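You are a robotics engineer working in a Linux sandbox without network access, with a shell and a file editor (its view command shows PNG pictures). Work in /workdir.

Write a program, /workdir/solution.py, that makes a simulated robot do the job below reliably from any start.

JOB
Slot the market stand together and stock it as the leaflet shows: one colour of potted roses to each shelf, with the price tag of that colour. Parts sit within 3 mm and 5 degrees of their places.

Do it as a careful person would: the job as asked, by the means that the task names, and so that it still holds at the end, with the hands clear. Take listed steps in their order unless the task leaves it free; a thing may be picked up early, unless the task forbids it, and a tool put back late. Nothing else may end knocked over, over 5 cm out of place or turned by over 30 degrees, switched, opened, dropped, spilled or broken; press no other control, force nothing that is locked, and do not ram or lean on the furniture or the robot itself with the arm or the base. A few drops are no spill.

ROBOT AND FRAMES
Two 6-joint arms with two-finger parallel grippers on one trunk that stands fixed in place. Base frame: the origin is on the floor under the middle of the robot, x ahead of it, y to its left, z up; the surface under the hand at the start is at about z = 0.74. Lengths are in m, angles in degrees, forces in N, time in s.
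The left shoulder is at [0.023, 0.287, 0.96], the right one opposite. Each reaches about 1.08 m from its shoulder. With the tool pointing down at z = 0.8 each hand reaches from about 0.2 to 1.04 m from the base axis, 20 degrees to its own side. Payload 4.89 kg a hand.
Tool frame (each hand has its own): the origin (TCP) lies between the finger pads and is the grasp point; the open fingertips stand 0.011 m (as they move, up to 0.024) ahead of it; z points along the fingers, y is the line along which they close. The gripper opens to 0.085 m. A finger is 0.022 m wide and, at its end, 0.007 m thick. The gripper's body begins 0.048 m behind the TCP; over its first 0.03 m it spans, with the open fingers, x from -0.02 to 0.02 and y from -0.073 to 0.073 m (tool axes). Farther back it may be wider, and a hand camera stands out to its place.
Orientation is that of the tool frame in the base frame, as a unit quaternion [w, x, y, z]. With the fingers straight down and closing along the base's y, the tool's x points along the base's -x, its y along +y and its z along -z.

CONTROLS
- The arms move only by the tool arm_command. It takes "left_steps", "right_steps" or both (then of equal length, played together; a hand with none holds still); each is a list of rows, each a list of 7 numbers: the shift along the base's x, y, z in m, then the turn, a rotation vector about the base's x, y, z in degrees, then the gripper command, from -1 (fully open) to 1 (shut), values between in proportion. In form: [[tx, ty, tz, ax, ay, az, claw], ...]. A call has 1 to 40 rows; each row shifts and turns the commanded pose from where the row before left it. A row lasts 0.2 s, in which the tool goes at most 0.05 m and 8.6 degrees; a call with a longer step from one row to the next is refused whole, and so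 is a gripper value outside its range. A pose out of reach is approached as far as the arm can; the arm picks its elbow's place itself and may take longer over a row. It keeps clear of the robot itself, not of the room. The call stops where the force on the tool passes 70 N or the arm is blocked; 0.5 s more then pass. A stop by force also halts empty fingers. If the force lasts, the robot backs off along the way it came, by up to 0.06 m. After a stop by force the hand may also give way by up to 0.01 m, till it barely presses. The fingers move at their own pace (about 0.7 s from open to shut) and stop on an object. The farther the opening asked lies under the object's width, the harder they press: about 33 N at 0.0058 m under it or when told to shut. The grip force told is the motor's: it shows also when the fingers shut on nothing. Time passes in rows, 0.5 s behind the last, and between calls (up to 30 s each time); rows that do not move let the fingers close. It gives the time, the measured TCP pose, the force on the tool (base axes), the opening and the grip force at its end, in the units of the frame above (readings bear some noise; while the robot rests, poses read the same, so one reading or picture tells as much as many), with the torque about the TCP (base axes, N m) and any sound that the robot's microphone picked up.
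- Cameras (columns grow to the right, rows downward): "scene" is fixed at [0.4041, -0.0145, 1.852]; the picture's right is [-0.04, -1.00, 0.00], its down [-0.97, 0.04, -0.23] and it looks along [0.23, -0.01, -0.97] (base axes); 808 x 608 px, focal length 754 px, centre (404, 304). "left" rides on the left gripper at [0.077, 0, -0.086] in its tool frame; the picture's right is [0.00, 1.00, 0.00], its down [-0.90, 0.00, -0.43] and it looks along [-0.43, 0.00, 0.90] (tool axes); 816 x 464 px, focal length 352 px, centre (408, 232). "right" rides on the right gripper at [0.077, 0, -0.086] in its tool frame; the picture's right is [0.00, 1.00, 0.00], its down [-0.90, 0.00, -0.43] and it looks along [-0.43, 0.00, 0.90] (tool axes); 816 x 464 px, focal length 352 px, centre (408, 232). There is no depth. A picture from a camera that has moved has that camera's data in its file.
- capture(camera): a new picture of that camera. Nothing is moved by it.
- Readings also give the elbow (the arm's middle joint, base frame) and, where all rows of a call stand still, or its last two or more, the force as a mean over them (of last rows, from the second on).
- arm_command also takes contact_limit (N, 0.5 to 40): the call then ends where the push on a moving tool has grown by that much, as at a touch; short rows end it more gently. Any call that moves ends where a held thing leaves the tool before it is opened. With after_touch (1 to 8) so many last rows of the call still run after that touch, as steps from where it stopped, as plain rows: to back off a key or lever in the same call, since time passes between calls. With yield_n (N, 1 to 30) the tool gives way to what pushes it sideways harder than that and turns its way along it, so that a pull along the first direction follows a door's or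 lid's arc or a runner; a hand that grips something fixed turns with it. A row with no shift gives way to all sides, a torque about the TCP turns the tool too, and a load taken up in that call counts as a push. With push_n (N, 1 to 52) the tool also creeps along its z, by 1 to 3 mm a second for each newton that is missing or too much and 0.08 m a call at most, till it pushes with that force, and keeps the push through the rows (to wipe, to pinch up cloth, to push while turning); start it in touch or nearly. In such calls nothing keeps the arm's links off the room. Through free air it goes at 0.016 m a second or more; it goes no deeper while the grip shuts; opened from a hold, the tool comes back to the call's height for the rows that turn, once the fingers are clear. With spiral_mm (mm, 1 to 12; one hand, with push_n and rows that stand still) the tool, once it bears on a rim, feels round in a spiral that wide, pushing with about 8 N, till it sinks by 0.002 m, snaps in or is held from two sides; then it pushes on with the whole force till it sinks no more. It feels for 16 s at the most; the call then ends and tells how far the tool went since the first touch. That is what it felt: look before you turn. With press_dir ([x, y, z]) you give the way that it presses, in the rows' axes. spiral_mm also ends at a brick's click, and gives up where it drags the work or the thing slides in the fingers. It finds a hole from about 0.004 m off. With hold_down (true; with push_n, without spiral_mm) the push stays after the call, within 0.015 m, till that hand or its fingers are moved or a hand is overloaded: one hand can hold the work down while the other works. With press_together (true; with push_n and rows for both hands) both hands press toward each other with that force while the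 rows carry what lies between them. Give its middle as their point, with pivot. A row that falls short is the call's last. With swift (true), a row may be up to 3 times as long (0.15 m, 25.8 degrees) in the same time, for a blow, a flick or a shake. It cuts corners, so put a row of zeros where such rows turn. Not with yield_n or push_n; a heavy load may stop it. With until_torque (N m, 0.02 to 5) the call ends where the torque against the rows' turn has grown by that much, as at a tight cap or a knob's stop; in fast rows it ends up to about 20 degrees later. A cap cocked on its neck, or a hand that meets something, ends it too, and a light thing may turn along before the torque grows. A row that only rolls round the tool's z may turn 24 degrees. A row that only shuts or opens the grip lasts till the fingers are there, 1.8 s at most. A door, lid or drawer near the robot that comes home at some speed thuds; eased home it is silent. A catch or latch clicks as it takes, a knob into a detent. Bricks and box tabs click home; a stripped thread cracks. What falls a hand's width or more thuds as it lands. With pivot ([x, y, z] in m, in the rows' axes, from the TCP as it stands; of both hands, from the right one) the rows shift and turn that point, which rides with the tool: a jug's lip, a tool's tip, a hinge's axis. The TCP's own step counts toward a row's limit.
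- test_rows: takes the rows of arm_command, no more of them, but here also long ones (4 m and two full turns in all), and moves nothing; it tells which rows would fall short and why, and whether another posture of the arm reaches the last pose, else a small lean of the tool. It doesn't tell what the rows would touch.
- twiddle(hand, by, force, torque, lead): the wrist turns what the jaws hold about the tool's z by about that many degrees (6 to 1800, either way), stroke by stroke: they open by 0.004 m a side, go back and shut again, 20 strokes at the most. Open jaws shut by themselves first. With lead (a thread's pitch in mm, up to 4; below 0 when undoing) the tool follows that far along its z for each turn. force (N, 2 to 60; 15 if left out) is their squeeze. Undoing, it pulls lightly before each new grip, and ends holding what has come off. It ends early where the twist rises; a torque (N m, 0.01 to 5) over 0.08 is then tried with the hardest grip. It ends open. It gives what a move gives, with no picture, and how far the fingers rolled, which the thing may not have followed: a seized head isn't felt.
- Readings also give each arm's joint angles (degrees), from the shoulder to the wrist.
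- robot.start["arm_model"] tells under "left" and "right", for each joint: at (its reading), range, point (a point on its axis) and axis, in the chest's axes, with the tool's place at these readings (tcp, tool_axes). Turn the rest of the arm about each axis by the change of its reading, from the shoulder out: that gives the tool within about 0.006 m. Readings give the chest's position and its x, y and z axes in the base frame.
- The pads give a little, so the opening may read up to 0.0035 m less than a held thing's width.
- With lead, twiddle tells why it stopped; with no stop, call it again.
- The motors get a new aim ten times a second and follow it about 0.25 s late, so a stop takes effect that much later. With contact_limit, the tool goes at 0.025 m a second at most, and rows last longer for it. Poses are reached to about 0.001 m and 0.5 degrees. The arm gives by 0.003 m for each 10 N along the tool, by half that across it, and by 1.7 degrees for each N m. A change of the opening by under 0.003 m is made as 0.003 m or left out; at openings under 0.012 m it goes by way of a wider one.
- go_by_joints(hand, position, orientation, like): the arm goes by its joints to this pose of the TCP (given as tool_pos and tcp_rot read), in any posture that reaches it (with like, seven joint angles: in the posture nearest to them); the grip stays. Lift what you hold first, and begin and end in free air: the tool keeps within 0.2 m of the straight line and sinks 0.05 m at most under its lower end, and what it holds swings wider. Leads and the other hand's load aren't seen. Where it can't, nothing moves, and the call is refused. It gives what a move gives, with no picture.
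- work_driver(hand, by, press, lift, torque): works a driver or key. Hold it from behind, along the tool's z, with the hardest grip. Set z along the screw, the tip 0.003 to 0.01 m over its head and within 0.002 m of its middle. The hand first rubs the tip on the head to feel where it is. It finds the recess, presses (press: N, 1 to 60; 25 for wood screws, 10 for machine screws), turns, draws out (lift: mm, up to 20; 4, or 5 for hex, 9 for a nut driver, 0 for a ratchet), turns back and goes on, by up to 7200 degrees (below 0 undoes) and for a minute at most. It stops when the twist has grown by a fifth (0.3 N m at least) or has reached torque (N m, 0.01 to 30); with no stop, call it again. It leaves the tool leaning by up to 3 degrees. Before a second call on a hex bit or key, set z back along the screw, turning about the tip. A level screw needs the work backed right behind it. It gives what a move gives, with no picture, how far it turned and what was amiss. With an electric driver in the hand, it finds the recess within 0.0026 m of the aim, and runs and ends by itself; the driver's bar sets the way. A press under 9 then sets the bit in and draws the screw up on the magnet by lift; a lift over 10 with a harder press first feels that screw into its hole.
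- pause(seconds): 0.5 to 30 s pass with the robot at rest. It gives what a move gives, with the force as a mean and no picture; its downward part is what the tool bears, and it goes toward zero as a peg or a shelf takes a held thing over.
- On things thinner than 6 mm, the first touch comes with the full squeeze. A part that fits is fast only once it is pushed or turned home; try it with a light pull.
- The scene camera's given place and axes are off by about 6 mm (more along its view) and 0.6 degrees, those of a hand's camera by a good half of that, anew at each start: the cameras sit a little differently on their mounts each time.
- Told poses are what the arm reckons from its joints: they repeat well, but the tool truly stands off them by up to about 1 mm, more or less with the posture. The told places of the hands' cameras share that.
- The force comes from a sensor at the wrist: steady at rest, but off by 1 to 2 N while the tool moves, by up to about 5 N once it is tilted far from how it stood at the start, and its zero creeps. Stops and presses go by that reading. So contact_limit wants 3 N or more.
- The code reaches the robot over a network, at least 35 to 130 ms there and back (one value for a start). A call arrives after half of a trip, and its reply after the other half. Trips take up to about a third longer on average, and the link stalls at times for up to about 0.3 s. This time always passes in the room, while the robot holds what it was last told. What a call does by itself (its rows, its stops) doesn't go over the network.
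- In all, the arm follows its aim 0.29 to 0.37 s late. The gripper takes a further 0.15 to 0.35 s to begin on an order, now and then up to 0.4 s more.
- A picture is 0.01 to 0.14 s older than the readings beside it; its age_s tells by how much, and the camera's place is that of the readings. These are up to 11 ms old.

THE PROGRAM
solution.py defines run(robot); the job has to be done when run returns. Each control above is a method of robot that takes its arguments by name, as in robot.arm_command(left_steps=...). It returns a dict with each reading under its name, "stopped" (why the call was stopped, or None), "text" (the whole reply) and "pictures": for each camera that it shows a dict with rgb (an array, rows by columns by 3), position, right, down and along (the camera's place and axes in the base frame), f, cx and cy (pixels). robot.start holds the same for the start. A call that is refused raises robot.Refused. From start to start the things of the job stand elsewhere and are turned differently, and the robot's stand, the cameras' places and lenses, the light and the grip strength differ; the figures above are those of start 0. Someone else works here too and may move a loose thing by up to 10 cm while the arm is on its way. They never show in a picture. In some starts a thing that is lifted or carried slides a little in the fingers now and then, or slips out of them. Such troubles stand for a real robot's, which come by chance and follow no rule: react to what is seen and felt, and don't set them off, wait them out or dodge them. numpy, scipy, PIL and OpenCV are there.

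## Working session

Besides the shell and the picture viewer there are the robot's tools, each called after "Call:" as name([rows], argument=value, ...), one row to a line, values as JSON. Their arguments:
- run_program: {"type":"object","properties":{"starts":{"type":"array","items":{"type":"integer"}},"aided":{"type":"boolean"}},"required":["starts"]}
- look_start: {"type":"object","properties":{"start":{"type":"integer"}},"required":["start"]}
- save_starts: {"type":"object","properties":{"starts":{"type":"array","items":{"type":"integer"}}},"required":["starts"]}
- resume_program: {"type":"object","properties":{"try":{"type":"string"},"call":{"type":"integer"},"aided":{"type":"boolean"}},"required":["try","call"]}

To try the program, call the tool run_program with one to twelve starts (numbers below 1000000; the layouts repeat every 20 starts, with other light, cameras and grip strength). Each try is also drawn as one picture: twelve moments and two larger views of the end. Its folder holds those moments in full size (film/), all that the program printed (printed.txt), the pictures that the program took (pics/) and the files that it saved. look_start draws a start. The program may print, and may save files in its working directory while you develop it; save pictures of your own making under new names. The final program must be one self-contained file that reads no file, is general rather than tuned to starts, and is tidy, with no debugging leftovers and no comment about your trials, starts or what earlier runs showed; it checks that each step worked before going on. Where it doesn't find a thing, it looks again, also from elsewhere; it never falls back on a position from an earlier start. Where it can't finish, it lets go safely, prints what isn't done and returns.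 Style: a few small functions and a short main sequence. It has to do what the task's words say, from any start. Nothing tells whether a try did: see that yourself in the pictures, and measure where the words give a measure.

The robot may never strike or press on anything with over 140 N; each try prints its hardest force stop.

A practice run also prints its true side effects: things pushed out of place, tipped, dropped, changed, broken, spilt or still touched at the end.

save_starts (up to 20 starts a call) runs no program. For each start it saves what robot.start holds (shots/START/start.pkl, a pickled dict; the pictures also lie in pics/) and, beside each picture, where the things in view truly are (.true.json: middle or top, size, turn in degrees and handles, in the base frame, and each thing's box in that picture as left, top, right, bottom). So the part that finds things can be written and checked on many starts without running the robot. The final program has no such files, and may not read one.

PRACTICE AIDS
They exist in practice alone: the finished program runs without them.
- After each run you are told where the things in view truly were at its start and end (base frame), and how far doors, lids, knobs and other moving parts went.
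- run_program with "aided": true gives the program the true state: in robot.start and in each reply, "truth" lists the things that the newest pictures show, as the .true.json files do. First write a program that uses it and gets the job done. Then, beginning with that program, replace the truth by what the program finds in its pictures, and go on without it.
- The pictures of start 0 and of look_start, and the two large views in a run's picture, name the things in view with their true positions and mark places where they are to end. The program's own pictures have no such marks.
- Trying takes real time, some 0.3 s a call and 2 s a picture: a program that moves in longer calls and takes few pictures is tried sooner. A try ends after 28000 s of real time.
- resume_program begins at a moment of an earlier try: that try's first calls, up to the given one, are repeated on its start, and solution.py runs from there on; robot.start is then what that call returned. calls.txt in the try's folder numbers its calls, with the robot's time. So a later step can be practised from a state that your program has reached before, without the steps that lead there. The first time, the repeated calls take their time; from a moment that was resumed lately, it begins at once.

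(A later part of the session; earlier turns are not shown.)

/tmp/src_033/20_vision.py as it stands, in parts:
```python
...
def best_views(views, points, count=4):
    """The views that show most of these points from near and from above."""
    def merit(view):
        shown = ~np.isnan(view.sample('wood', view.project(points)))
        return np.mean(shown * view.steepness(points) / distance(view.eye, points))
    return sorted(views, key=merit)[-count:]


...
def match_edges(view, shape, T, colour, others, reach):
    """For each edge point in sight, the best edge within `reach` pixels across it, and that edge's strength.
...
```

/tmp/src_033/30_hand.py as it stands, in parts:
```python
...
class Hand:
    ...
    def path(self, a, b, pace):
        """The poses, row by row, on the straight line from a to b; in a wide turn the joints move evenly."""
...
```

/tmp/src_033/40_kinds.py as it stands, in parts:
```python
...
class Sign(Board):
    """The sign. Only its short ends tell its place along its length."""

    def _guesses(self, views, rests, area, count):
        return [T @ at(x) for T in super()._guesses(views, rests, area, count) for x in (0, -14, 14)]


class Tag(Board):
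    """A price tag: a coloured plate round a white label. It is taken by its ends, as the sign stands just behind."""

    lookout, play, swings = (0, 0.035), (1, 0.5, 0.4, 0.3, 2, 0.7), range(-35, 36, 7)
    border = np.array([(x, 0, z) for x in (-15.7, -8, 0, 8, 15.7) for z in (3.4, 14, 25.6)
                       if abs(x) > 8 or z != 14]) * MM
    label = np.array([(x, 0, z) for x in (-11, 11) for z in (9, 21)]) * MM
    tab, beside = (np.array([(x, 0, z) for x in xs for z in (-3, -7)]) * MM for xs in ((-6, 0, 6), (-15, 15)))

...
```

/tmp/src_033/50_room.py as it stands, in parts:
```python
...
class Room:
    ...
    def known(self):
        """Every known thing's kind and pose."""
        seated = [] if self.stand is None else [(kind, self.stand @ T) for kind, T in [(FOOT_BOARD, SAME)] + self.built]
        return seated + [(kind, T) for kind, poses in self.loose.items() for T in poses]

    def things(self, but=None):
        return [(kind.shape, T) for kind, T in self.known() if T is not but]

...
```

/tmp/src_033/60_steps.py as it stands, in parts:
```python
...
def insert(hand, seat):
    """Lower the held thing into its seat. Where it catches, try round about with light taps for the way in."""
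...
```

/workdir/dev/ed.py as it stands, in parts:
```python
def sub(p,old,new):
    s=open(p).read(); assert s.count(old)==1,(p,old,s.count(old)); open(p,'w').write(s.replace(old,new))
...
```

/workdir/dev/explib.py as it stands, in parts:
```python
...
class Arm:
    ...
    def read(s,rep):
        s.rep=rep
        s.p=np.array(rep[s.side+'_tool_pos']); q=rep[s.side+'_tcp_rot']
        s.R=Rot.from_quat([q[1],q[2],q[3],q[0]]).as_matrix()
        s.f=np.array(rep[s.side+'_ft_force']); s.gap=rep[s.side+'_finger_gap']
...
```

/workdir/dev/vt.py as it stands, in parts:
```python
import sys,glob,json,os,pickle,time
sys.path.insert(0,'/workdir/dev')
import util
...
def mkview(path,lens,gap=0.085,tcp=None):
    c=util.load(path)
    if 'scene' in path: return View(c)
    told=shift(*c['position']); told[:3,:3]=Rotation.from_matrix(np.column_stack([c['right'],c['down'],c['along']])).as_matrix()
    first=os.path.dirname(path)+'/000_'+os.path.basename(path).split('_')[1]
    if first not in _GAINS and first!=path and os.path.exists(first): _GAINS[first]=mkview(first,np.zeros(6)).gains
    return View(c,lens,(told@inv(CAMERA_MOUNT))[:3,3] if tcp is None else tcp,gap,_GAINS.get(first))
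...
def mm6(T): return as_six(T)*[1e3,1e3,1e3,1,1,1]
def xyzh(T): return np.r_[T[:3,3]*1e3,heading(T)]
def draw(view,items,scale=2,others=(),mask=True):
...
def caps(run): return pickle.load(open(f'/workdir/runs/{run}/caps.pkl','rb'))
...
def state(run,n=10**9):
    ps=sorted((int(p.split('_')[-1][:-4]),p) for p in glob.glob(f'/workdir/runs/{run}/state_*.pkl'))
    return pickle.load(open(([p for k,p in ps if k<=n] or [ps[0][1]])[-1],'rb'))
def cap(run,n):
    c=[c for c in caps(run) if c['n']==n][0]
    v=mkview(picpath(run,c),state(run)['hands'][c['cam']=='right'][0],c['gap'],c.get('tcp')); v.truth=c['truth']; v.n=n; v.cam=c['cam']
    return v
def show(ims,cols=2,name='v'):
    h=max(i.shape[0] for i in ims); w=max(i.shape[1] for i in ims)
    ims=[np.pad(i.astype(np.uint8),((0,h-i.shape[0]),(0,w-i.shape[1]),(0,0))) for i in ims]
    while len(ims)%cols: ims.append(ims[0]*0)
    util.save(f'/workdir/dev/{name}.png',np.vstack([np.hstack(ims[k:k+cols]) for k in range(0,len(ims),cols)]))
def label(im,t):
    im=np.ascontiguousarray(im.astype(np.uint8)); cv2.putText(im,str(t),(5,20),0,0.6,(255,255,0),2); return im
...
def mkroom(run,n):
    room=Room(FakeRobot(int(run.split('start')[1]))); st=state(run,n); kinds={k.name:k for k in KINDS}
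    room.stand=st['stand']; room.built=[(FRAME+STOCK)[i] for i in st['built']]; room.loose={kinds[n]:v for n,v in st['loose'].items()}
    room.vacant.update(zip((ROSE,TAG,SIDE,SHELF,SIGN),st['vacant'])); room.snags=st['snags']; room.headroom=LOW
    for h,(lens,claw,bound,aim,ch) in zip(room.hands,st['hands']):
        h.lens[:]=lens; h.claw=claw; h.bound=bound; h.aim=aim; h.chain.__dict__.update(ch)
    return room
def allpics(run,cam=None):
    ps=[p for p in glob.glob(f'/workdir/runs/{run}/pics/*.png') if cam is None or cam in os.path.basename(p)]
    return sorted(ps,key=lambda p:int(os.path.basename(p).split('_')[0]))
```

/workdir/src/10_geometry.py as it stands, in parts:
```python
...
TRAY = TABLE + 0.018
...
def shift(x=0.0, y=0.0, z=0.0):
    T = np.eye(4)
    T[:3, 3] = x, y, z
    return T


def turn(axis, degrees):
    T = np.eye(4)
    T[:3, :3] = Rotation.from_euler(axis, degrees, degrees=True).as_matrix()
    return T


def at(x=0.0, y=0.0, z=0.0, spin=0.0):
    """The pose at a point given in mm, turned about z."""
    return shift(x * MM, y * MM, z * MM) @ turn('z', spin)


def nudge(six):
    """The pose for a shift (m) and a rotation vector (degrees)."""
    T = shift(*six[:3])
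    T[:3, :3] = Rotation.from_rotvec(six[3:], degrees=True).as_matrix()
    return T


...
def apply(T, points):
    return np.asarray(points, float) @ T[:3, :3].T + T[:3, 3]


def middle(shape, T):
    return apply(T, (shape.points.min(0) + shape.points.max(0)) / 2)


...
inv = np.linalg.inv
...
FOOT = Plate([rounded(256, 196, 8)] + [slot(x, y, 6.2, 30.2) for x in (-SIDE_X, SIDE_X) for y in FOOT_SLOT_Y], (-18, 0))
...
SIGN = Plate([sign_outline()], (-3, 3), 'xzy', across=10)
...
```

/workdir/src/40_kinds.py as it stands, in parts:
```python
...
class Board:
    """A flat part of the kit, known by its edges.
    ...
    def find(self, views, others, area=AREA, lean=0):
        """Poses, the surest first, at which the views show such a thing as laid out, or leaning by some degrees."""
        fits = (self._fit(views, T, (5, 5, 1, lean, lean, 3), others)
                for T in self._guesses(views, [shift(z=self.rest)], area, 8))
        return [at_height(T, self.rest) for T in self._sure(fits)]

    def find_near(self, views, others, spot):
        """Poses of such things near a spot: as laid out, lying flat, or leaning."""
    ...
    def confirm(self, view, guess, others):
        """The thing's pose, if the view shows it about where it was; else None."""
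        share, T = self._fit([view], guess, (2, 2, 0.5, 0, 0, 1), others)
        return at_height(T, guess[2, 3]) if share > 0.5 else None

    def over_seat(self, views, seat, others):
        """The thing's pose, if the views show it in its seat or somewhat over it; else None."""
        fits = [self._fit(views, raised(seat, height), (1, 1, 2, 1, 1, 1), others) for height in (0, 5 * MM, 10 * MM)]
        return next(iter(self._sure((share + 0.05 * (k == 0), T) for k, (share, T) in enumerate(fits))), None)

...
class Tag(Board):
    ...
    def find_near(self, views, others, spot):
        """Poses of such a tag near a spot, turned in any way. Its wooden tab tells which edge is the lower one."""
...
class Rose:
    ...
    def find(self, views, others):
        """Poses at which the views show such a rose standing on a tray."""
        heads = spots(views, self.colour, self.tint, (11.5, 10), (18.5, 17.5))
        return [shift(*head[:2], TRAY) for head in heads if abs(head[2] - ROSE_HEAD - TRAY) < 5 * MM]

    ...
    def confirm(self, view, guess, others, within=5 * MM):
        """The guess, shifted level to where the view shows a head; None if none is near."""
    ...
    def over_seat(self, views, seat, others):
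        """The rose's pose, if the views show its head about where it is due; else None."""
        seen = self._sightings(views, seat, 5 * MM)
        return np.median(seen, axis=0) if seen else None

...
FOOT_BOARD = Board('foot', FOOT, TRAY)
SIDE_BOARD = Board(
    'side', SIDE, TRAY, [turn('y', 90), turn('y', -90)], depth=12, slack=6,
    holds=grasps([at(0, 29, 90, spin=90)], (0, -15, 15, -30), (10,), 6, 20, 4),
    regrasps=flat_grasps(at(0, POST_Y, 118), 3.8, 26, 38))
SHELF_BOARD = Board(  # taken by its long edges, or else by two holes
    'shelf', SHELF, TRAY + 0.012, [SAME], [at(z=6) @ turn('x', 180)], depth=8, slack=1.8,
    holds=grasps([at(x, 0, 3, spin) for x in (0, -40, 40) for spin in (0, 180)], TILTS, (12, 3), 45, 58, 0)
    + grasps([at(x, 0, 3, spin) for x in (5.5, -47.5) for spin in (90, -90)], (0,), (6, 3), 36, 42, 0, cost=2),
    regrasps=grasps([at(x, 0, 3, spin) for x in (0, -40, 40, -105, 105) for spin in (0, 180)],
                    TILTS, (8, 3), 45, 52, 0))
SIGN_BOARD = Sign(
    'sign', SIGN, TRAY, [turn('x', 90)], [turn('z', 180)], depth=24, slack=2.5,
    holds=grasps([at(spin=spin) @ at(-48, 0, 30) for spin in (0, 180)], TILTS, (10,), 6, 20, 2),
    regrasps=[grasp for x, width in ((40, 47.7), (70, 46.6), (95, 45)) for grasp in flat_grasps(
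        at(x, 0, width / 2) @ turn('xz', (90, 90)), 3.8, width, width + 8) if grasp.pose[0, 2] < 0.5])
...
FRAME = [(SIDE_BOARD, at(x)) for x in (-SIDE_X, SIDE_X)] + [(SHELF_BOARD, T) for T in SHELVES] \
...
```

```bash
cd /workdir && cp /tmp/src_033/40_kinds.py src/40_kinds.py && python - <<'E'
import sys; sys.path.insert(0,'/workdir/dev')
from ed import *
sub(K,'''    """The sign. Only its short ends tell its place along its length."""

    def _guesses(self, views, rests, area, count):
        return [T @ at(x) for T in super()._guesses(views, rests, area, count) for x in (0, -14, 14)]
''','''    """The sign. Only its short ends tell its place along its length."""

    def _fit(self, views, guess, spread, others, **options):
        """As for any board; a fair fit is then slid along to where most edges are seen and the fewest are missing."""
        def support(T):
            strengths = np.concatenate([match_edges(view, self.shape, T, self.colour, others, 2)[3] for view in views])
            return np.clip(strengths / 0.08 - 1, -1, 1).sum()

        views = best_views(views, apply(guess, self.shape.points))
        share, T = super()._fit(views, guess, spread, others, **options)
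        if share < 0.35:
            return share, T
        return super()._fit(views, max((T @ at(x) for x in range(-40, 41, 2)), key=support), spread, others, **options)
''')
E
cat > dev/t72.py <<'E'
# sign regression: confirm / find / over_seat from guesses that are off along its length
exec(open('/workdir/dev/vt.py').read())
import re
part=int(sys.argv[1]); 
runs=[os.path.basename(r) for b in ('021','022','023','025','033') for r in sorted(glob.glob(f'/workdir/runs/{b}_*'))][part::2]
for run in runs:
    L=open(f'/workdir/runs/{run}/log.txt').read().split('\n')
    c=[l for l in L if 'confirm sign' in l]; o=[l for l in L if 'over_seat sign' in l and 'None' not in l]
    if not c: continue
    num=lambda l:int(l[1:].split()[0]); vec=lambda l:np.array([float(x) for x in re.findall(r'\[([^\[\]]*)\]',l)[1].split()])
    st=state(run,num(c[0])); guess=st['loose']['sign'][0]; v=cap(run,num(c[0]))
    T0=guess@nudge(vec(c[0])/[1e3,1e3,1e3,1,1,1])
    out=[]; t=time.time()
    for dx in (0,-5,5,-11,11,-19,19,-27,27):
        T=SIGN_BOARD.confirm(v,T0@at(dx),[]); out.append(np.nan if T is None else mm6(inv(T0)@T)[0])
    s=run+' C '+str(np.round(out,1))+' %.1fs'%((time.time()-t)/9)
    if o:
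        room=mkroom(run,num(o[-1])+3); w=cap(run,num(o[-1])); seat=room.stand@FRAME[5][1]
        T=SIGN_BOARD.over_seat([w],seat,[t for t in room.things() if t[0] is not SIGN]); s+=' O '+str(None if T is None else mm6(inv(seat)@T)[:3].round(1))+str(vec(o[-1])[:3])
    print(s,flush=True)
E
(python dev/t72.py 0 > /tmp/a0 2>&1 & python dev/t72.py 1 > /tmp/a1 2>&1; wait); cat /tmp/a0 /tmp/a1
```

```text
021_start12 C [ 0. -0.  0. -0.  0. -0.  0. -0.  0.] 0.1s O [-0.2 -0.   0. ][-0.1 -0.1  0.1]
022_start42 C [ 1.3  1.5  1.3  1.3  1.3  3.4 56.4  3.4 58.8] 0.1s O [0.1 0.2 0. ][0.  0.1 0.2]
022_start63 C [-0.1 -0.1 -0.1 -0.  -0.1 -0.1 -0.1 -0.1 -0.1] 0.1s O [ 0.2 -0.7  0.2][-0.1 -0.1 -0.8]
023_start41 C [ 0.  -0.1 -0.   0.  -0.   0.   0.  -0.  62.3] 0.1s O [0.2 0.2 0.9][0.1 0.2 0.7]
023_start66 C [-0.  -0.9 -0.  -0.9 -0.9 -1.  -0.  -0.  -0. ] 0.1s O [-0.5  0.   0.2][-0.5 -0.   0.2]
023_start82 C [-0.   0.  -0.  -0.  -0.  -0.1 -0.  -0.  -0.1] 0.1s O [-0.5 -0.1  0.3][-0.5 -0.1  0.3]
023_start85 C [ -0.   -0.    6.4  -0.   -0.  -57.4   4.8  -0.   -0. ] 0.1s O [0.1 0.  0.1][ 0.2 -0.   0. ]
023_start94 C [-0.  -0.  -0.  -0.  -0.  -0.  58.1 -0.  -0. ] 0.1s O [0.1 0.  0.8][ 0.1 -0.   0.8]
023_start97 C [-0. -0. -0. -0. -0. -0. -0. -0. -0.] 0.1s O [0.1 0.1 0.2][ 0.3 -0.   0.2]
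025_start100 C [-0.  -0.  -0.   6.3 -0.   3.1  6.5 -0.  -0. ] 0.1s O [ 0.2 -0.2 -0.4][ 0.1 -0.1 -0.5]
025_start103 C [-0. -0. -0. -0. -0. -0. -0. -0. -0.] 0.1s O [-0.4 -0.1  0.5][-0.4 -0.1  0.5]
025_start108 C [0. 0. 0. 0. 0. 0. 0. 0. 0.] 0.1s O [ 0.9 -0.4  1.6][ 0.5 -0.2  0.9]
025_start110 C [0.  0.  0.  0.  0.  0.  0.  0.1 0. ] 0.1s O [-0.1  0.2 -0.2][-0.1  0.1 -0. ]
025_start112 C [ 0.  -0.   0.   4.3 -0.   0.   3.6 -0.   4.1] 0.1s O [-0.1  0.2 -0.6][-0.1  0.2 -0.4]
025_start118 C [-0.   0.   0.  -0.   0.   0.   0.   0.1  0. ] 0.1s O [-0.1  0.1  0.5][-0.2  0.1  0.4]
033_start1008 C [ -0.3  -0.3  -0.3  -0.3  -0.3 -57.5  -0.3 -57.9  -0.3] 0.1s O [0.5 0.1 1.2][0.3 0.2 0.8]
033_start1032 C [-0.  -0.1 -0.  -0.  -0.  -0.  -0.  -0.  -0. ] 0.1s
033_start1037 C [-0.1 -0.1 -0.1 -0.1 -0.1 -0.  -0.1 -0.1 -0.1] 0.1s O [ 0.2 -0.2  1.1][ 0.1 -0.2  1. ]
033_start1066 C [-0.  -2.9 -2.9  7.  -0.  -0.  55.7 -0.  56.9] 0.1s
033_start1079 C [-0.  -0.  -0.  -0.  46.6 -0.  -0.  -0.  -0. ] 0.1s O [0.2 0.  0.3][ 0.2 -0.   0.4]
033_start201 C [-0.1 -0.1 -0.1 -0.1 -0.1 -0.1 -0.1 -0.1 -0.1] 0.1s O [-20.4   0.4   0.3][-0.4  0.1  0.5]
021_start68 C [ -0.2  -0.1   0.8  -0.2  -0.1  -0.2  -0.1 -57.2  -0.2] 0.1s O [0.2 0.1 0.2][0.2 0.1 0.1]
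022_start60 C [-18.2 -18.4 -18.3 -17.4 -18.2 -18.1 -18.3 -19.4 -17.3] 0.1s O [ 0.1 -0.2 -0.2][ 0.1 -0.1 -0.3]
022_start66 C [-39.2 -39.4 -38.8 -39.4 -38.3 -39.3 -25.9 -39.6  12.1] 0.1s
022_start68 C [ 0.   0.   0.   0.   0.   0.   0.   0.  56.6] 0.1s O [-3.8  0.  -0.5][-0.1 -0.2 -0.1]
023_start51 C [-0.  -0.  -0.  -0.  -0.  -0.1 -0.  -0.1 -0. ] 0.1s O [-1.6 -0.1  0. ][-0.4  0.  -0.2]
023_start76 C [-0.1 -0.1 -0.  -0.1 -0.  -0.  -0.  -0.1 -0. ] 0.1s O [ 0.2 -0.2 -0.3][-0.  -0.2 -0.2]
023_start84 C [0.  0.  0.  0.1 0.  0.1 0.  0.  0. ] 0.1s O [-0.4 -0.2  0.4][-0.4 -0.2  0.3]
023_start93 C [-0. -0. -0. -0. -0. -0. -0. -0. -0.] 0.1s O [ 0.2  0.2 -0.5][ 0.2  0.2 -0.4]
023_start95 C [ 0.  0.  0. -0.  0.  0.  0.  0.  0.] 0.1s O [ 0.2 -0.2 -0.2][ 0.2 -0.2 -0.2]
023_start98 C [-0.  -0.1 -0.  -0.1 -0.  -0.   0.  -0.  -0. ] 0.1s O [ 0.   0.1 -0.2][ 0.1  0.  -0.2]
025_start101 C [-0.  -0.   3.3  3.3 -0.  -0.  -0.  -0.  -0. ] 0.1s O [-0.   0.2 -0.1][ 0.   0.2 -0. ]
025_start107 C [-0.  -0.  -4.4  5.  -0.  -4.3  5.9 -0.  -0. ] 0.1s O [-0.2 -0.1  0.2][-0.2 -0.1  0.1]
025_start109 C [-0. -0. -0. -0. -0. -0. -0. -0. -0.] 0.1s O [-0.1 -0.   0. ][-0.3 -0.1  0.2]
025_start111 C [1.1 1.2 1.2 1.2 1.2 1.2 1.2 1.2 1.1] 0.1s O [ 0.2 -0.3  0. ][ 0.2  0.  -0.8]
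025_start113 C [-0. -0. -0. -0. -0. -0. -0. -0. -0.] 0.1s O [ 0.   0.  -1.2][ 0.1 -0.  -1.1]
025_start119 C [ 0.  30.9  5.   0.  50.5  3.  58.3  0.  60.3] 0.1s O [-0.3  0.4  0. ][-0.4  0.3  0.3]
033_start1010 C [-0.1 -0.  -0.1  0.  -0.   0.   0.   4.4 -0.1] 0.1s O [ 0.3 -0.   0. ][ 0.3 -0.   0.1]
033_start1035 C [ 0.   0.   3.2  0.  -0.  -0.   3.2  0.2  0. ] 0.1s O [0.1 0.1 0.1][ 0.  -0.   0.3]
033_start1044 C [-0.  -0.  -0.  -0.  -0.  -0.  56.9 -0.  56.8] 0.1s
033_start1074 C [ 0.   0.1  0.   0.1 -0.  -0.   0.   0.1  0. ] 0.1s O [0.2 0.6 0.2][0.2 0.4 0.3]
033_start1089 C [-0. -0. -0. -0. -0. -0. -0. -0.  0.] 0.1s O [ 0.3 -0.1 -0.8][ 0.3 -0.1 -0.8]
033_start209 C [-0. -0. -0. -0.  0. -0. -0. -0. -0.] 0.1s
```

```bash
cd /workdir && cat > dev/t73.py <<'E'
exec(open('/workdir/dev/vt.py').read())
import re
ims=[]
for run in sys.argv[1:]:
    L=open(f'/workdir/runs/{run}/log.txt').read().split('\n')
    c=[l for l in L if 'confirm sign' in l]
    num=lambda l:int(l[1:].split()[0]); vec=lambda l:np.array([float(x) for x in re.findall(r'\[([^\[\]]*)\]',l)[1].split()])
    st=state(run,num(c[0])); guess=st['loose']['sign'][0]; v=cap(run,num(c[0]))
    T0=guess@nudge(vec(c[0])/[1e3,1e3,1e3,1,1,1])
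    ims.append(label(draw(v,[(SIGN,T0)],2,mask=False)[:,680:950],run))
    sup=[np.clip(match_edges(v,SIGN,T0@at(x),'wood',(),2)[3]/0.08-1,-1,1).sum() for x in range(-40,41,4)]
    print(run,np.round(sup).astype(int))
show(ims,6)
E
python dev/t73.py 022_start60 022_start66 025_start119 033_start1066 023_start85 025_start107
```

```text
022_start60 [42 41 53 55 50 71 33 33 20 10  8 22 11 14 21 11 18 15 21 23 25]
022_start66 [63 27 33 20 17 12  2 10  2  5 13 -4 -2 12 11  9  4  6  8 -1 -3]
025_start119 [-4  2  9  4 13 11  1 13 17 19 33 17  0  8  8 11 15 18 22 22 23]
033_start1066 [-15  -7  -6  -3   2   6  -1  -4  10   9  31   5  12   3   0   1  -5   1  -2   4  -2]
023_start85 [13 16 11 10  4 15  9 17  8 18 33 25 30 13  7  9  8  2  3  1 -5]
025_start107 [-1  6 11  8 17 23  4 19 20 32 46 24 22 29 25 22 12 14 10 14 10]
```

View /workdir/dev/v.png

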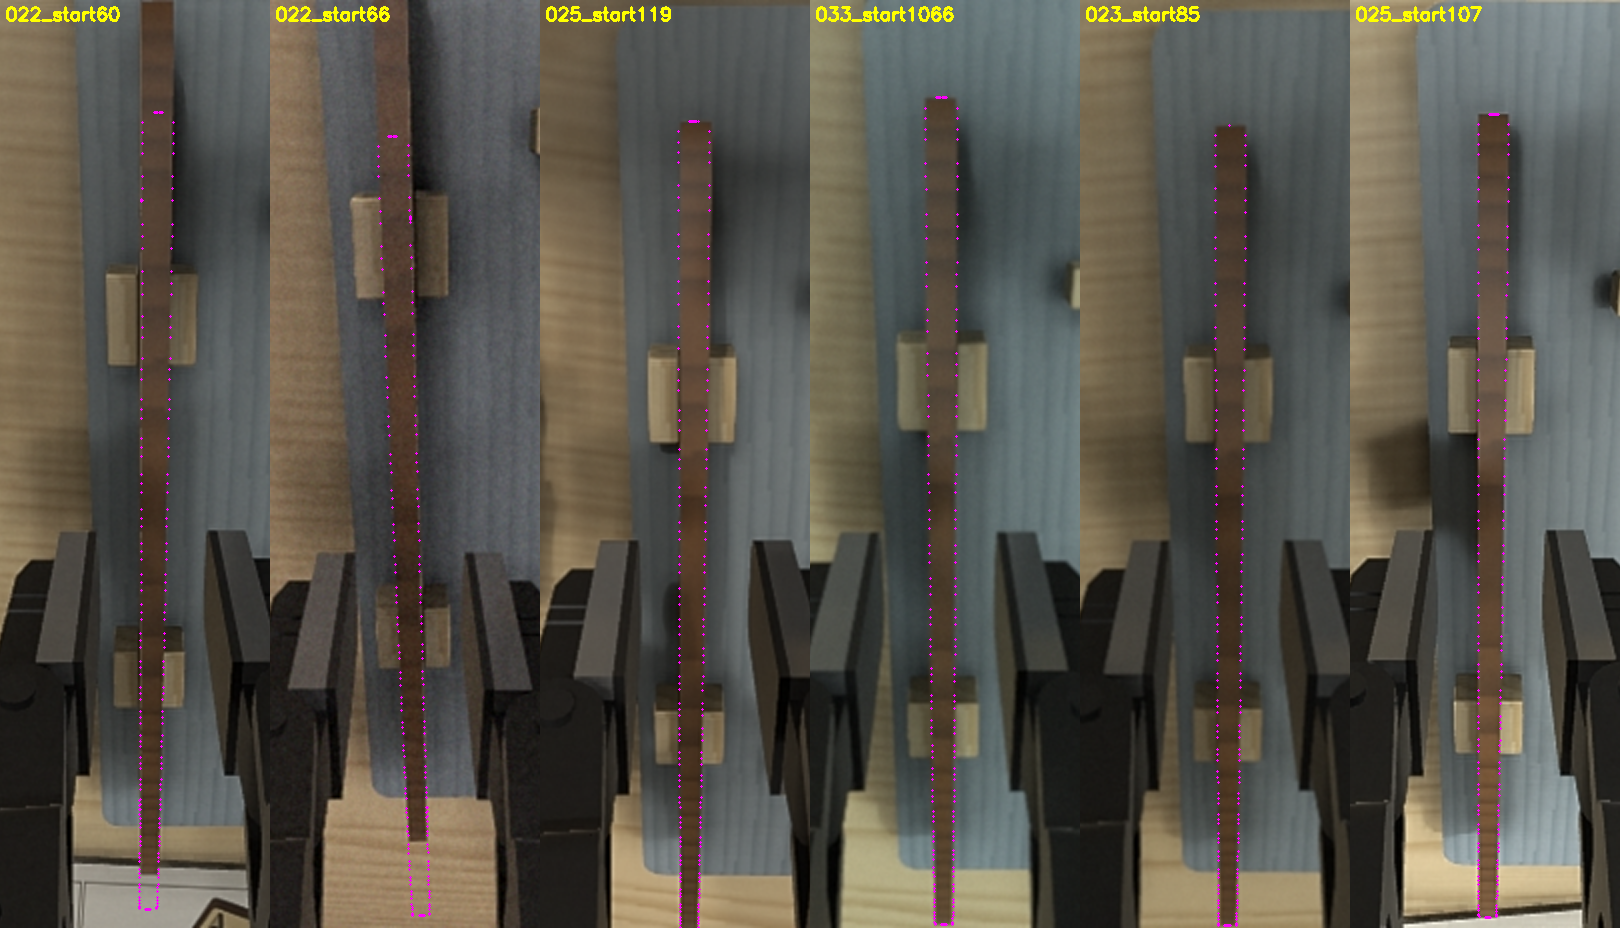

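```bash
cd /workdir && cat > dev/t74.py <<'E'
exec(open('/workdir/dev/vt.py').read())
import re
runs=[os.path.basename(r) for b in ('020','021','022','023','025','033') for r in sorted(glob.glob(f'/workdir/runs/{b}_*'))]
D=[]
for run in runs:
    L=open(f'/workdir/runs/{run}/log.txt').read().split('\n')
    c=[l for l in L if 'confirm sign' in l and 'None' not in l]
    if not c: continue
    num=lambda l:int(l[1:].split()[0]); vec=lambda l:np.array([float(x) for x in re.findall(r'\[([^\[\]]*)\]',l)[1].split()])
    st=state(run,num(c[0])); guess=st['loose']['sign'][0]; v=cap(run,num(c[0]))
    T0=guess@nudge(vec(c[0])/[1e3,1e3,1e3,1,1,1])@at({'022_start60':-18.2,'022_start66':-39.2}.get(run,0))
    D.append((run,v,T0))
lens=np.array([-0.31e-3,-0.33e-3,-5.15e-3,-0.3,0.3,0.01])
D.append(('034_218',mkview('/workdir/runs/034_start218/pics/197_left.png',lens,0.02),at(720.16,56.68,758.06,-2.74)))
def tones(v):
    raw=(v.rgb*v.gains).astype(np.float32); lin=(raw/255)**2.2
    v.tones['b']=cv2.GaussianBlur(lin[...,2],(0,0),0.7)
    v.tones['bb']=cv2.GaussianBlur(lin[...,2]*(raw[...,2]+5)/(raw[...,0]+5),(0,0),0.7)
    v.tones['b2']=cv2.GaussianBlur(lin[...,2]*((raw[...,2]+5)/(raw[...,0]+5))**2,(0,0),0.7)
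xs=np.arange(-45,46,1)
res={}
for run,v,T0 in D:
    tones(v); T0=Board._fit(SIGN_BOARD,[v],T0,(2,2,0.5,0,0,1),())[1]
    for tone in ('wood','b','bb','b2'):
        S=[match_edges(v,SIGN,T0@at(x),tone,(),2)[3] for x in xs]
        for thr in (0.05,0.08,0.12):
            sup=np.array([np.clip(s/thr-1,-1,1).sum() for s in S])
            far=np.abs(xs)>2; k=np.argmax(np.where(far,sup,-999))
            res.setdefault((tone,thr),[]).append((sup[~far].max()-sup[k],xs[k],run))
    v.tones={}
for k,r in res.items():
    r.sort(); print(k,len(r),'median %.0f'%np.median([a[0] for a in r]),[(round(float(a)),int(b),c[:3]+c[9:]) for a,b,c in r[:6]])
E
python dev/t74.py
```

```text
('wood', 0.05) 53 median 14 [(-13, 3, '02242'), (-4, 3, '02041'), (0, 3, '02055'), (0, 3, '0331037'), (0, 4, '02042'), (1, 3, '0331008')]
('wood', 0.08) 53 median 16 [(-8, 3, '02242'), (-1, 3, '02055'), (3, 3, '0331008'), (5, 3, '0331037'), (6, 8, '02385'), (6, 3, '0331035')]
('wood', 0.12) 53 median 13 [(-1, 3, '02055'), (0, 36, '0331079'), (2, 3, '0331008'), (3, 3, '02242'), (3, 8, '02385'), (4, 44, '0331044')]
('b', 0.05) 53 median 13 [(-15, 3, '02242'), (-3, 4, '02042'), (-3, 3, '02041'), (0, 3, '0331037'), (1, 6, '025110'), (2, 3, '0331008')]
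('b', 0.08) 53 median 16 [(-14, 3, '02242'), (1, 3, '0331037'), (1, 3, '02055'), (2, 3, '0331008'), (2, 3, '02041'), (3, 4, '02042')]
('b', 0.12) 53 median 14 [(-4, 3, '02242'), (0, 3, '02055'), (2, 3, '0331008'), (5, 39, '0331079'), (5, 8, '02385'), (6, 4, '02168')]
('bb', 0.05) 53 median 13 [(-8, 3, '02242'), (-5, 3, '02041'), (-3, 7, '02042'), (-1, -13, '02168'), (0, 3, '025101'), (1, 3, '02055')]
('bb', 0.08) 53 median 14 [(-7, 3, '02242'), (-1, 3, '02041'), (-1, 4, '02042'), (-1, 3, '02055'), (0, 3, '0331037'), (0, 7, '025110')]
('bb', 0.12) 53 median 15 [(-4, 3, '02242'), (0, 3, '02055'), (2, 3, '0331008'), (2, 3, '0331037'), (4, 3, '02041'), (6, 3, '0331035')]
('b2', 0.05) 53 median 13 [(-5, 3, '02242'), (-4, 3, '02041'), (-4, 7, '02042'), (-1, -13, '02168'), (2, 3, '02055'), (3, 3, '0331008')]
('b2', 0.08) 53 median 14 [(-5, 3, '02242'), (-1, 7, '02042'), (0, 3, '02041'), (1, 7, '025110'), (2, 3, '02055'), (2, -14, '02168')]
('b2', 0.12) 53 median 15 [(-4, 3, '02242'), (1, 3, '02055'), (2, 3, '02041'), (2, 3, '0331008'), (3, 3, '0331037'), (4, 7, '025110')]
```

```bash
cd /workdir && cp /tmp/src_033/40_kinds.py src/40_kinds.py && python - <<'E'
import sys; sys.path.insert(0,'/workdir/dev')
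from ed import *
sub(K,'''    """The sign. Only its short ends tell its place along its length."""

    def _guesses(self, views, rests, area, count):
        return [T @ at(x) for T in super()._guesses(views, rests, area, count) for x in (0, -14, 14)]
''','''    """The sign. Only its short ends tell its place along its length."""

    def _fit(self, views, guess, spread, others, **options):
        """As for any board; a rough guess is then slid along to where most edges are seen and fewest are missing."""
        def support(x):
            edges = [match_edges(view, self.shape, T @ at(x), self.colour, others, 2)[3] for view in views]
            return np.clip(np.concatenate(edges) / 0.08 - 1, -1, 1).sum()

        views = best_views(views, apply(guess, self.shape.points))
        share, T = super()._fit(views, guess, spread, others, **options)
        if share > 0.35 and spread[0] > 1 and abs(x := max(range(-30, 31), key=support)) > 3:
            return super()._fit(views, T @ at(x), spread, others, **options)
        return share, T
''')
E
diff -rq src /tmp/src_033
cat > dev/t72.py <<'E'
# sign regression: confirm / find from guesses that are off along its length
exec(open('/workdir/dev/vt.py').read())
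import re
part=int(sys.argv[1]); 
runs=[os.path.basename(r) for b in ('022','023','025','033') for r in sorted(glob.glob(f'/workdir/runs/{b}_*'))][part::2]
for run in runs:
    L=open(f'/workdir/runs/{run}/log.txt').read().split('\n')
    c=[l for l in L if 'confirm sign' in l and 'None' not in l]
    if not c: continue
    num=lambda l:int(l[1:].split()[0]); vec=lambda l:np.array([float(x) for x in re.findall(r'\[([^\[\]]*)\]',l)[1].split()])
    st=state(run,num(c[0])); guess=st['loose']['sign'][0]; v=cap(run,num(c[0]))
    T0=guess@nudge(vec(c[0])/[1e3,1e3,1e3,1,1,1])@at({'022_start60':-18.2,'022_start66':-39.2}.get(run,0))
    out=[]
    for dx in (0,-5,5,-11,11,-19,19,-27,27):
        T=SIGN_BOARD.confirm(v,T0@at(dx),[]); out.append(np.nan if T is None else mm6(inv(T0)@T)[0])
    s=run+' C '+' '.join('%.0f'%x for x in out)
    n0=num([l for l in L if '] stock' in l][0]); room=mkroom(run,0)
    views=[cap(run,k['n']) for k in caps(run) if k['n']<=n0 and k['cam']!='scene']
    t=time.time(); F=SIGN_BOARD.find(views,[(k.shape,T) for k,T in room.known() if k in (FOOT_BOARD,SIDE_BOARD,SHELF_BOARD)])
    s+='  F '+str([mm6(inv(T0)@T)[:2].round(1).tolist() for T in F[:3]])+' %.0fs'%(time.time()-t)+' old %.1f'%mm6(inv(T0)@guess)[0]
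    print(s,flush=True)
E
(timeout 560 python dev/t72.py 0 > /tmp/a0 2>&1 & timeout 560 python dev/t72.py 1 > /tmp/a1 2>&1; wait); cat /tmp/a0 /tmp/a1
```

```text
Files src/10_geometry.py and /tmp/src_033/10_geometry.py differ
Files src/40_kinds.py and /tmp/src_033/40_kinds.py differ
022_start42 C 1 1 1 3 4 3 3 3 55  F [[1.2, -0.3]] 4s old 0.1
022_start63 C -0 -0 1 -0 -0 -0 -0 -0 -0  F [[-0.4, 0.3]] 4s old -0.3
023_start41 C 0 -0 0 0 -0 0 0 -0 0  F [[0.5, -0.4]] 5s old 0.3
023_start66 C -0 -1 -1 -1 -1 -1 -1 -1 -0  F [[-0.7, -0.2]] 4s old -0.3
023_start82 C -0 -0 -0 -0 -0 -0 -0 -0 -0  F [[-0.2, -0.0]] 3s old -0.1
023_start85 C -0 -0 -0 -0 -0 -0 -0 -0 -0  F [[0.3, 0.6]] 4s old 0.5
023_start94 C -0 -0 -0 -0 -0 -0 -0 -0 -0  F [[0.0, 0.0]] 4s old 0.0
023_start97 C -0 -0 -0 -0 -0 -0 -0 -0 -0  F [[-0.0, -0.1]] 3s old 3.0
025_start100 C -0 -0 -0 -0 -0 -0 -0 -0 -0  F [[-0.4, -0.1]] 4s old -0.4
025_start103 C -0 -0 0 -3 -0 -0 -0 -0 -0  F [[0.0, 0.1]] 3s old 0.1
025_start108 C 0 -3 0 0 0 0 0 0 0  F [[-0.1, 0.2]] 4s old -0.1
025_start110 C 0 0 0 0 0 0 0 0 0  F [[0.0, -0.1]] 4s old 0.0
025_start112 C -0 -0 2 0 -0 0 -0 -0 -0  F [[0.4, 0.1]] 4s old -0.1
025_start118 C 0 -3 3 0 0 0 0 0 0  F [[-0.3, -0.2]] 5s old -0.1
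033_start1008 C -0 -0 -0 -0 -0 -0 -0 -0 -0  F [[-0.1, 0.5]] 3s old -0.1
033_start1032 C -0 -0 2 -0 -0 -0 -0 -0 -0  F [[-0.2, 0.0]] 4s old -0.2
033_start1037 C -0 -0 4 -0 -0 -0 -0 -0 -0  F [[0.6, -0.2]] 4s old 0.5
033_start1066 C -0 -0 -0 -0 -0 -0 -0 -0 -0  F [[-0.3, -0.4]] 3s old 0.1
033_start1079 C 0 -0 -0 -0 -0 -0 -0 -0 -0  F [[0.1, 0.2]] 3s old 0.1
033_start201 C -0 -0 -0 -0 -0 -0 -0 -0 -0  F [[0.9, -0.1]] 3s old 0.6
022_start60 C -0 -1 1 -0 0 -0 -0 -0 -0  F [[0.2, -0.2]] 4s old 18.6
022_start66 C -0 -1 0 -0 -0 -0 -0 -0 -0  F [[-1.9, -0.0]] 4s old 39.4
022_start68 C 0 0 0 0 0 0 0 0 0  F [[0.3, 0.0]] 3s old -0.1
023_start51 C -0 -3 3 -0 0 -0 -0 -0 -0  F [[0.6, 0.3]] 4s old 0.5
023_start76 C -0 -4 2 -0 -0 -0 -0 -0 -0  F [[-0.1, -0.0]] 5s old -0.1
023_start84 C 0 0 0 0 0 0 0 0 0  F [[0.1, 0.1]] 4s old 0.1
023_start93 C -0 -0 2 -0 -0 -0 -0 -0 0  F [[-0.6, 0.2]] 4s old -0.6
023_start95 C 0 -0 0 -2 0 0 0 0 0  F [[0.6, 0.2]] 4s old 0.6
023_start98 C 0 -3 -0 -0 -0 -0 -0 -0 -0  F [[-0.7, -0.1]] 4s old -0.5
025_start101 C -0 -0 -0 -0 -0 -0 -0 -0 -0  F [[-0.3, 0.6]] 4s old -0.2
025_start107 C -0 -0 -0 -0 -0 -0 -0 -0 -0  F [[-0.5, -0.1]] 4s old -0.1
025_start109 C -0 -0 2 -0 -0 -0 -0 -0 -0  F [[-0.2, 0.1]] 5s old -0.2
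025_start111 C 1 1 1 1 1 1 1 1 1  F [[-0.1, -0.1]] 4s old -0.1
025_start113 C -0 -2 0 -0 -0 -0 -0 -0 -0  F [[0.2, -0.2]] 4s old 0.2
025_start119 C 0 0 0 0 0 0 0 0 56  F [[-0.4, -0.1]] 3s old -0.5
033_start1010 C 0 0 -0 0 -0 0 -0 -0 -0  F [[0.1, 0.2]] 3s old 0.0
033_start1035 C -0 0 0 -0 0 -0 -0 0 0  F [[0.1, 0.3]] 4s old 0.1
033_start1044 C -0 -0 3 -0 -0 -0 -0 -0 57  F [[0.1, 0.1]] 4s old 0.1
033_start1074 C -0 0 -0 0 -0 0 0 -0 0  F [[-0.2, 0.0]] 3s old 0.2
033_start1089 C -0 -0 2 -0 -0 -0 -0 -0 -0  F [[-0.3, 0.2]] 4s old -0.3
033_start209 C -0 -0 2 -0 -0 -0 -0 -0 0  F [[-0.3, -0.3]] 3s old -0.3
```

```bash
cd /workdir && sed -i 's/key=support)) > 3:/key=support)) > 1:/' src/40_kinds.py && sed -i 's/^    n0=num.*/    print(s,flush=True); continue\n&/' dev/t72.py && (timeout 560 python dev/t72.py 0 > /tmp/a0 2>&1 & timeout 560 python dev/t72.py 1 > /tmp/a1 2>&1; wait); cat /tmp/a0 /tmp/a1 | sed 's/-0/0/g' | grep -v "C 0 0 0 0 0 0 0 0 0$"
cat > dev/t75.py <<'E'
exec(open('/workdir/dev/vt.py').read())
run='034_start218'
lensR=np.array([-1.61e-3,-1.99e-3,3.07e-3,-0.21,0.34,-0.01])
pr=allpics(run,'right')
vr=[mkview(p,lensR) for p in pr[1:22]]
foot=shift(0.7642,-0.1243,TRAY)@turn('z',-89.9)
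print('overview find',[xyzh(T) for T in SIGN_BOARD.find(vr[16:20],[(FOOT,foot)])])
views=[mkview(f'/workdir/runs/{run}/pics/{n}_right.png',lensR) for n in (213,215,217,219,221)]
oth=[(FOOT,foot)]+[(k.shape,foot@T) for k,T in FRAME[:5]]
t=time.time()
T=next(SIGN_BOARD.find_near(views,oth,middle(SIGN,foot@FRAME[5][1]))); print(mm6(T),middle(SIGN,T),time.time()-t)
pickle.dump(T,open('/tmp/sign218.pkl','wb'))
show([draw(v,[(SIGN,T)],1,oth,mask=False) for v in views[:4]])
E
python dev/t75.py
```

```text
022_start42 C 3 1 1 3 1 3 3 3 55
022_start63 C 0 0 1 0 0 0 0 0 0
023_start66 C 0 -1 -1 -1 -1 -1 -1 -1 0
022_start60 C 0 -1 1 0 0 0 0 0 0
022_start66 C 0 -1 0 0 0 0 0 0 0
025_start111 C 1 1 1 1 1 1 1 1 1
025_start113 C 0 -2 0 0 0 0 0 0 0
025_start119 C 0 0 0 0 0 0 0 0 56
033_start1044 C 0 0 0 0 0 0 0 0 57
overview find [array([720.84,  56.1 , 758.  , 177.2 ])]
[ 945.15 -194.48  743.79   77.74  -56.94  -55.65] [ 0.92 -0.2   0.74] 13.537092924118042
```

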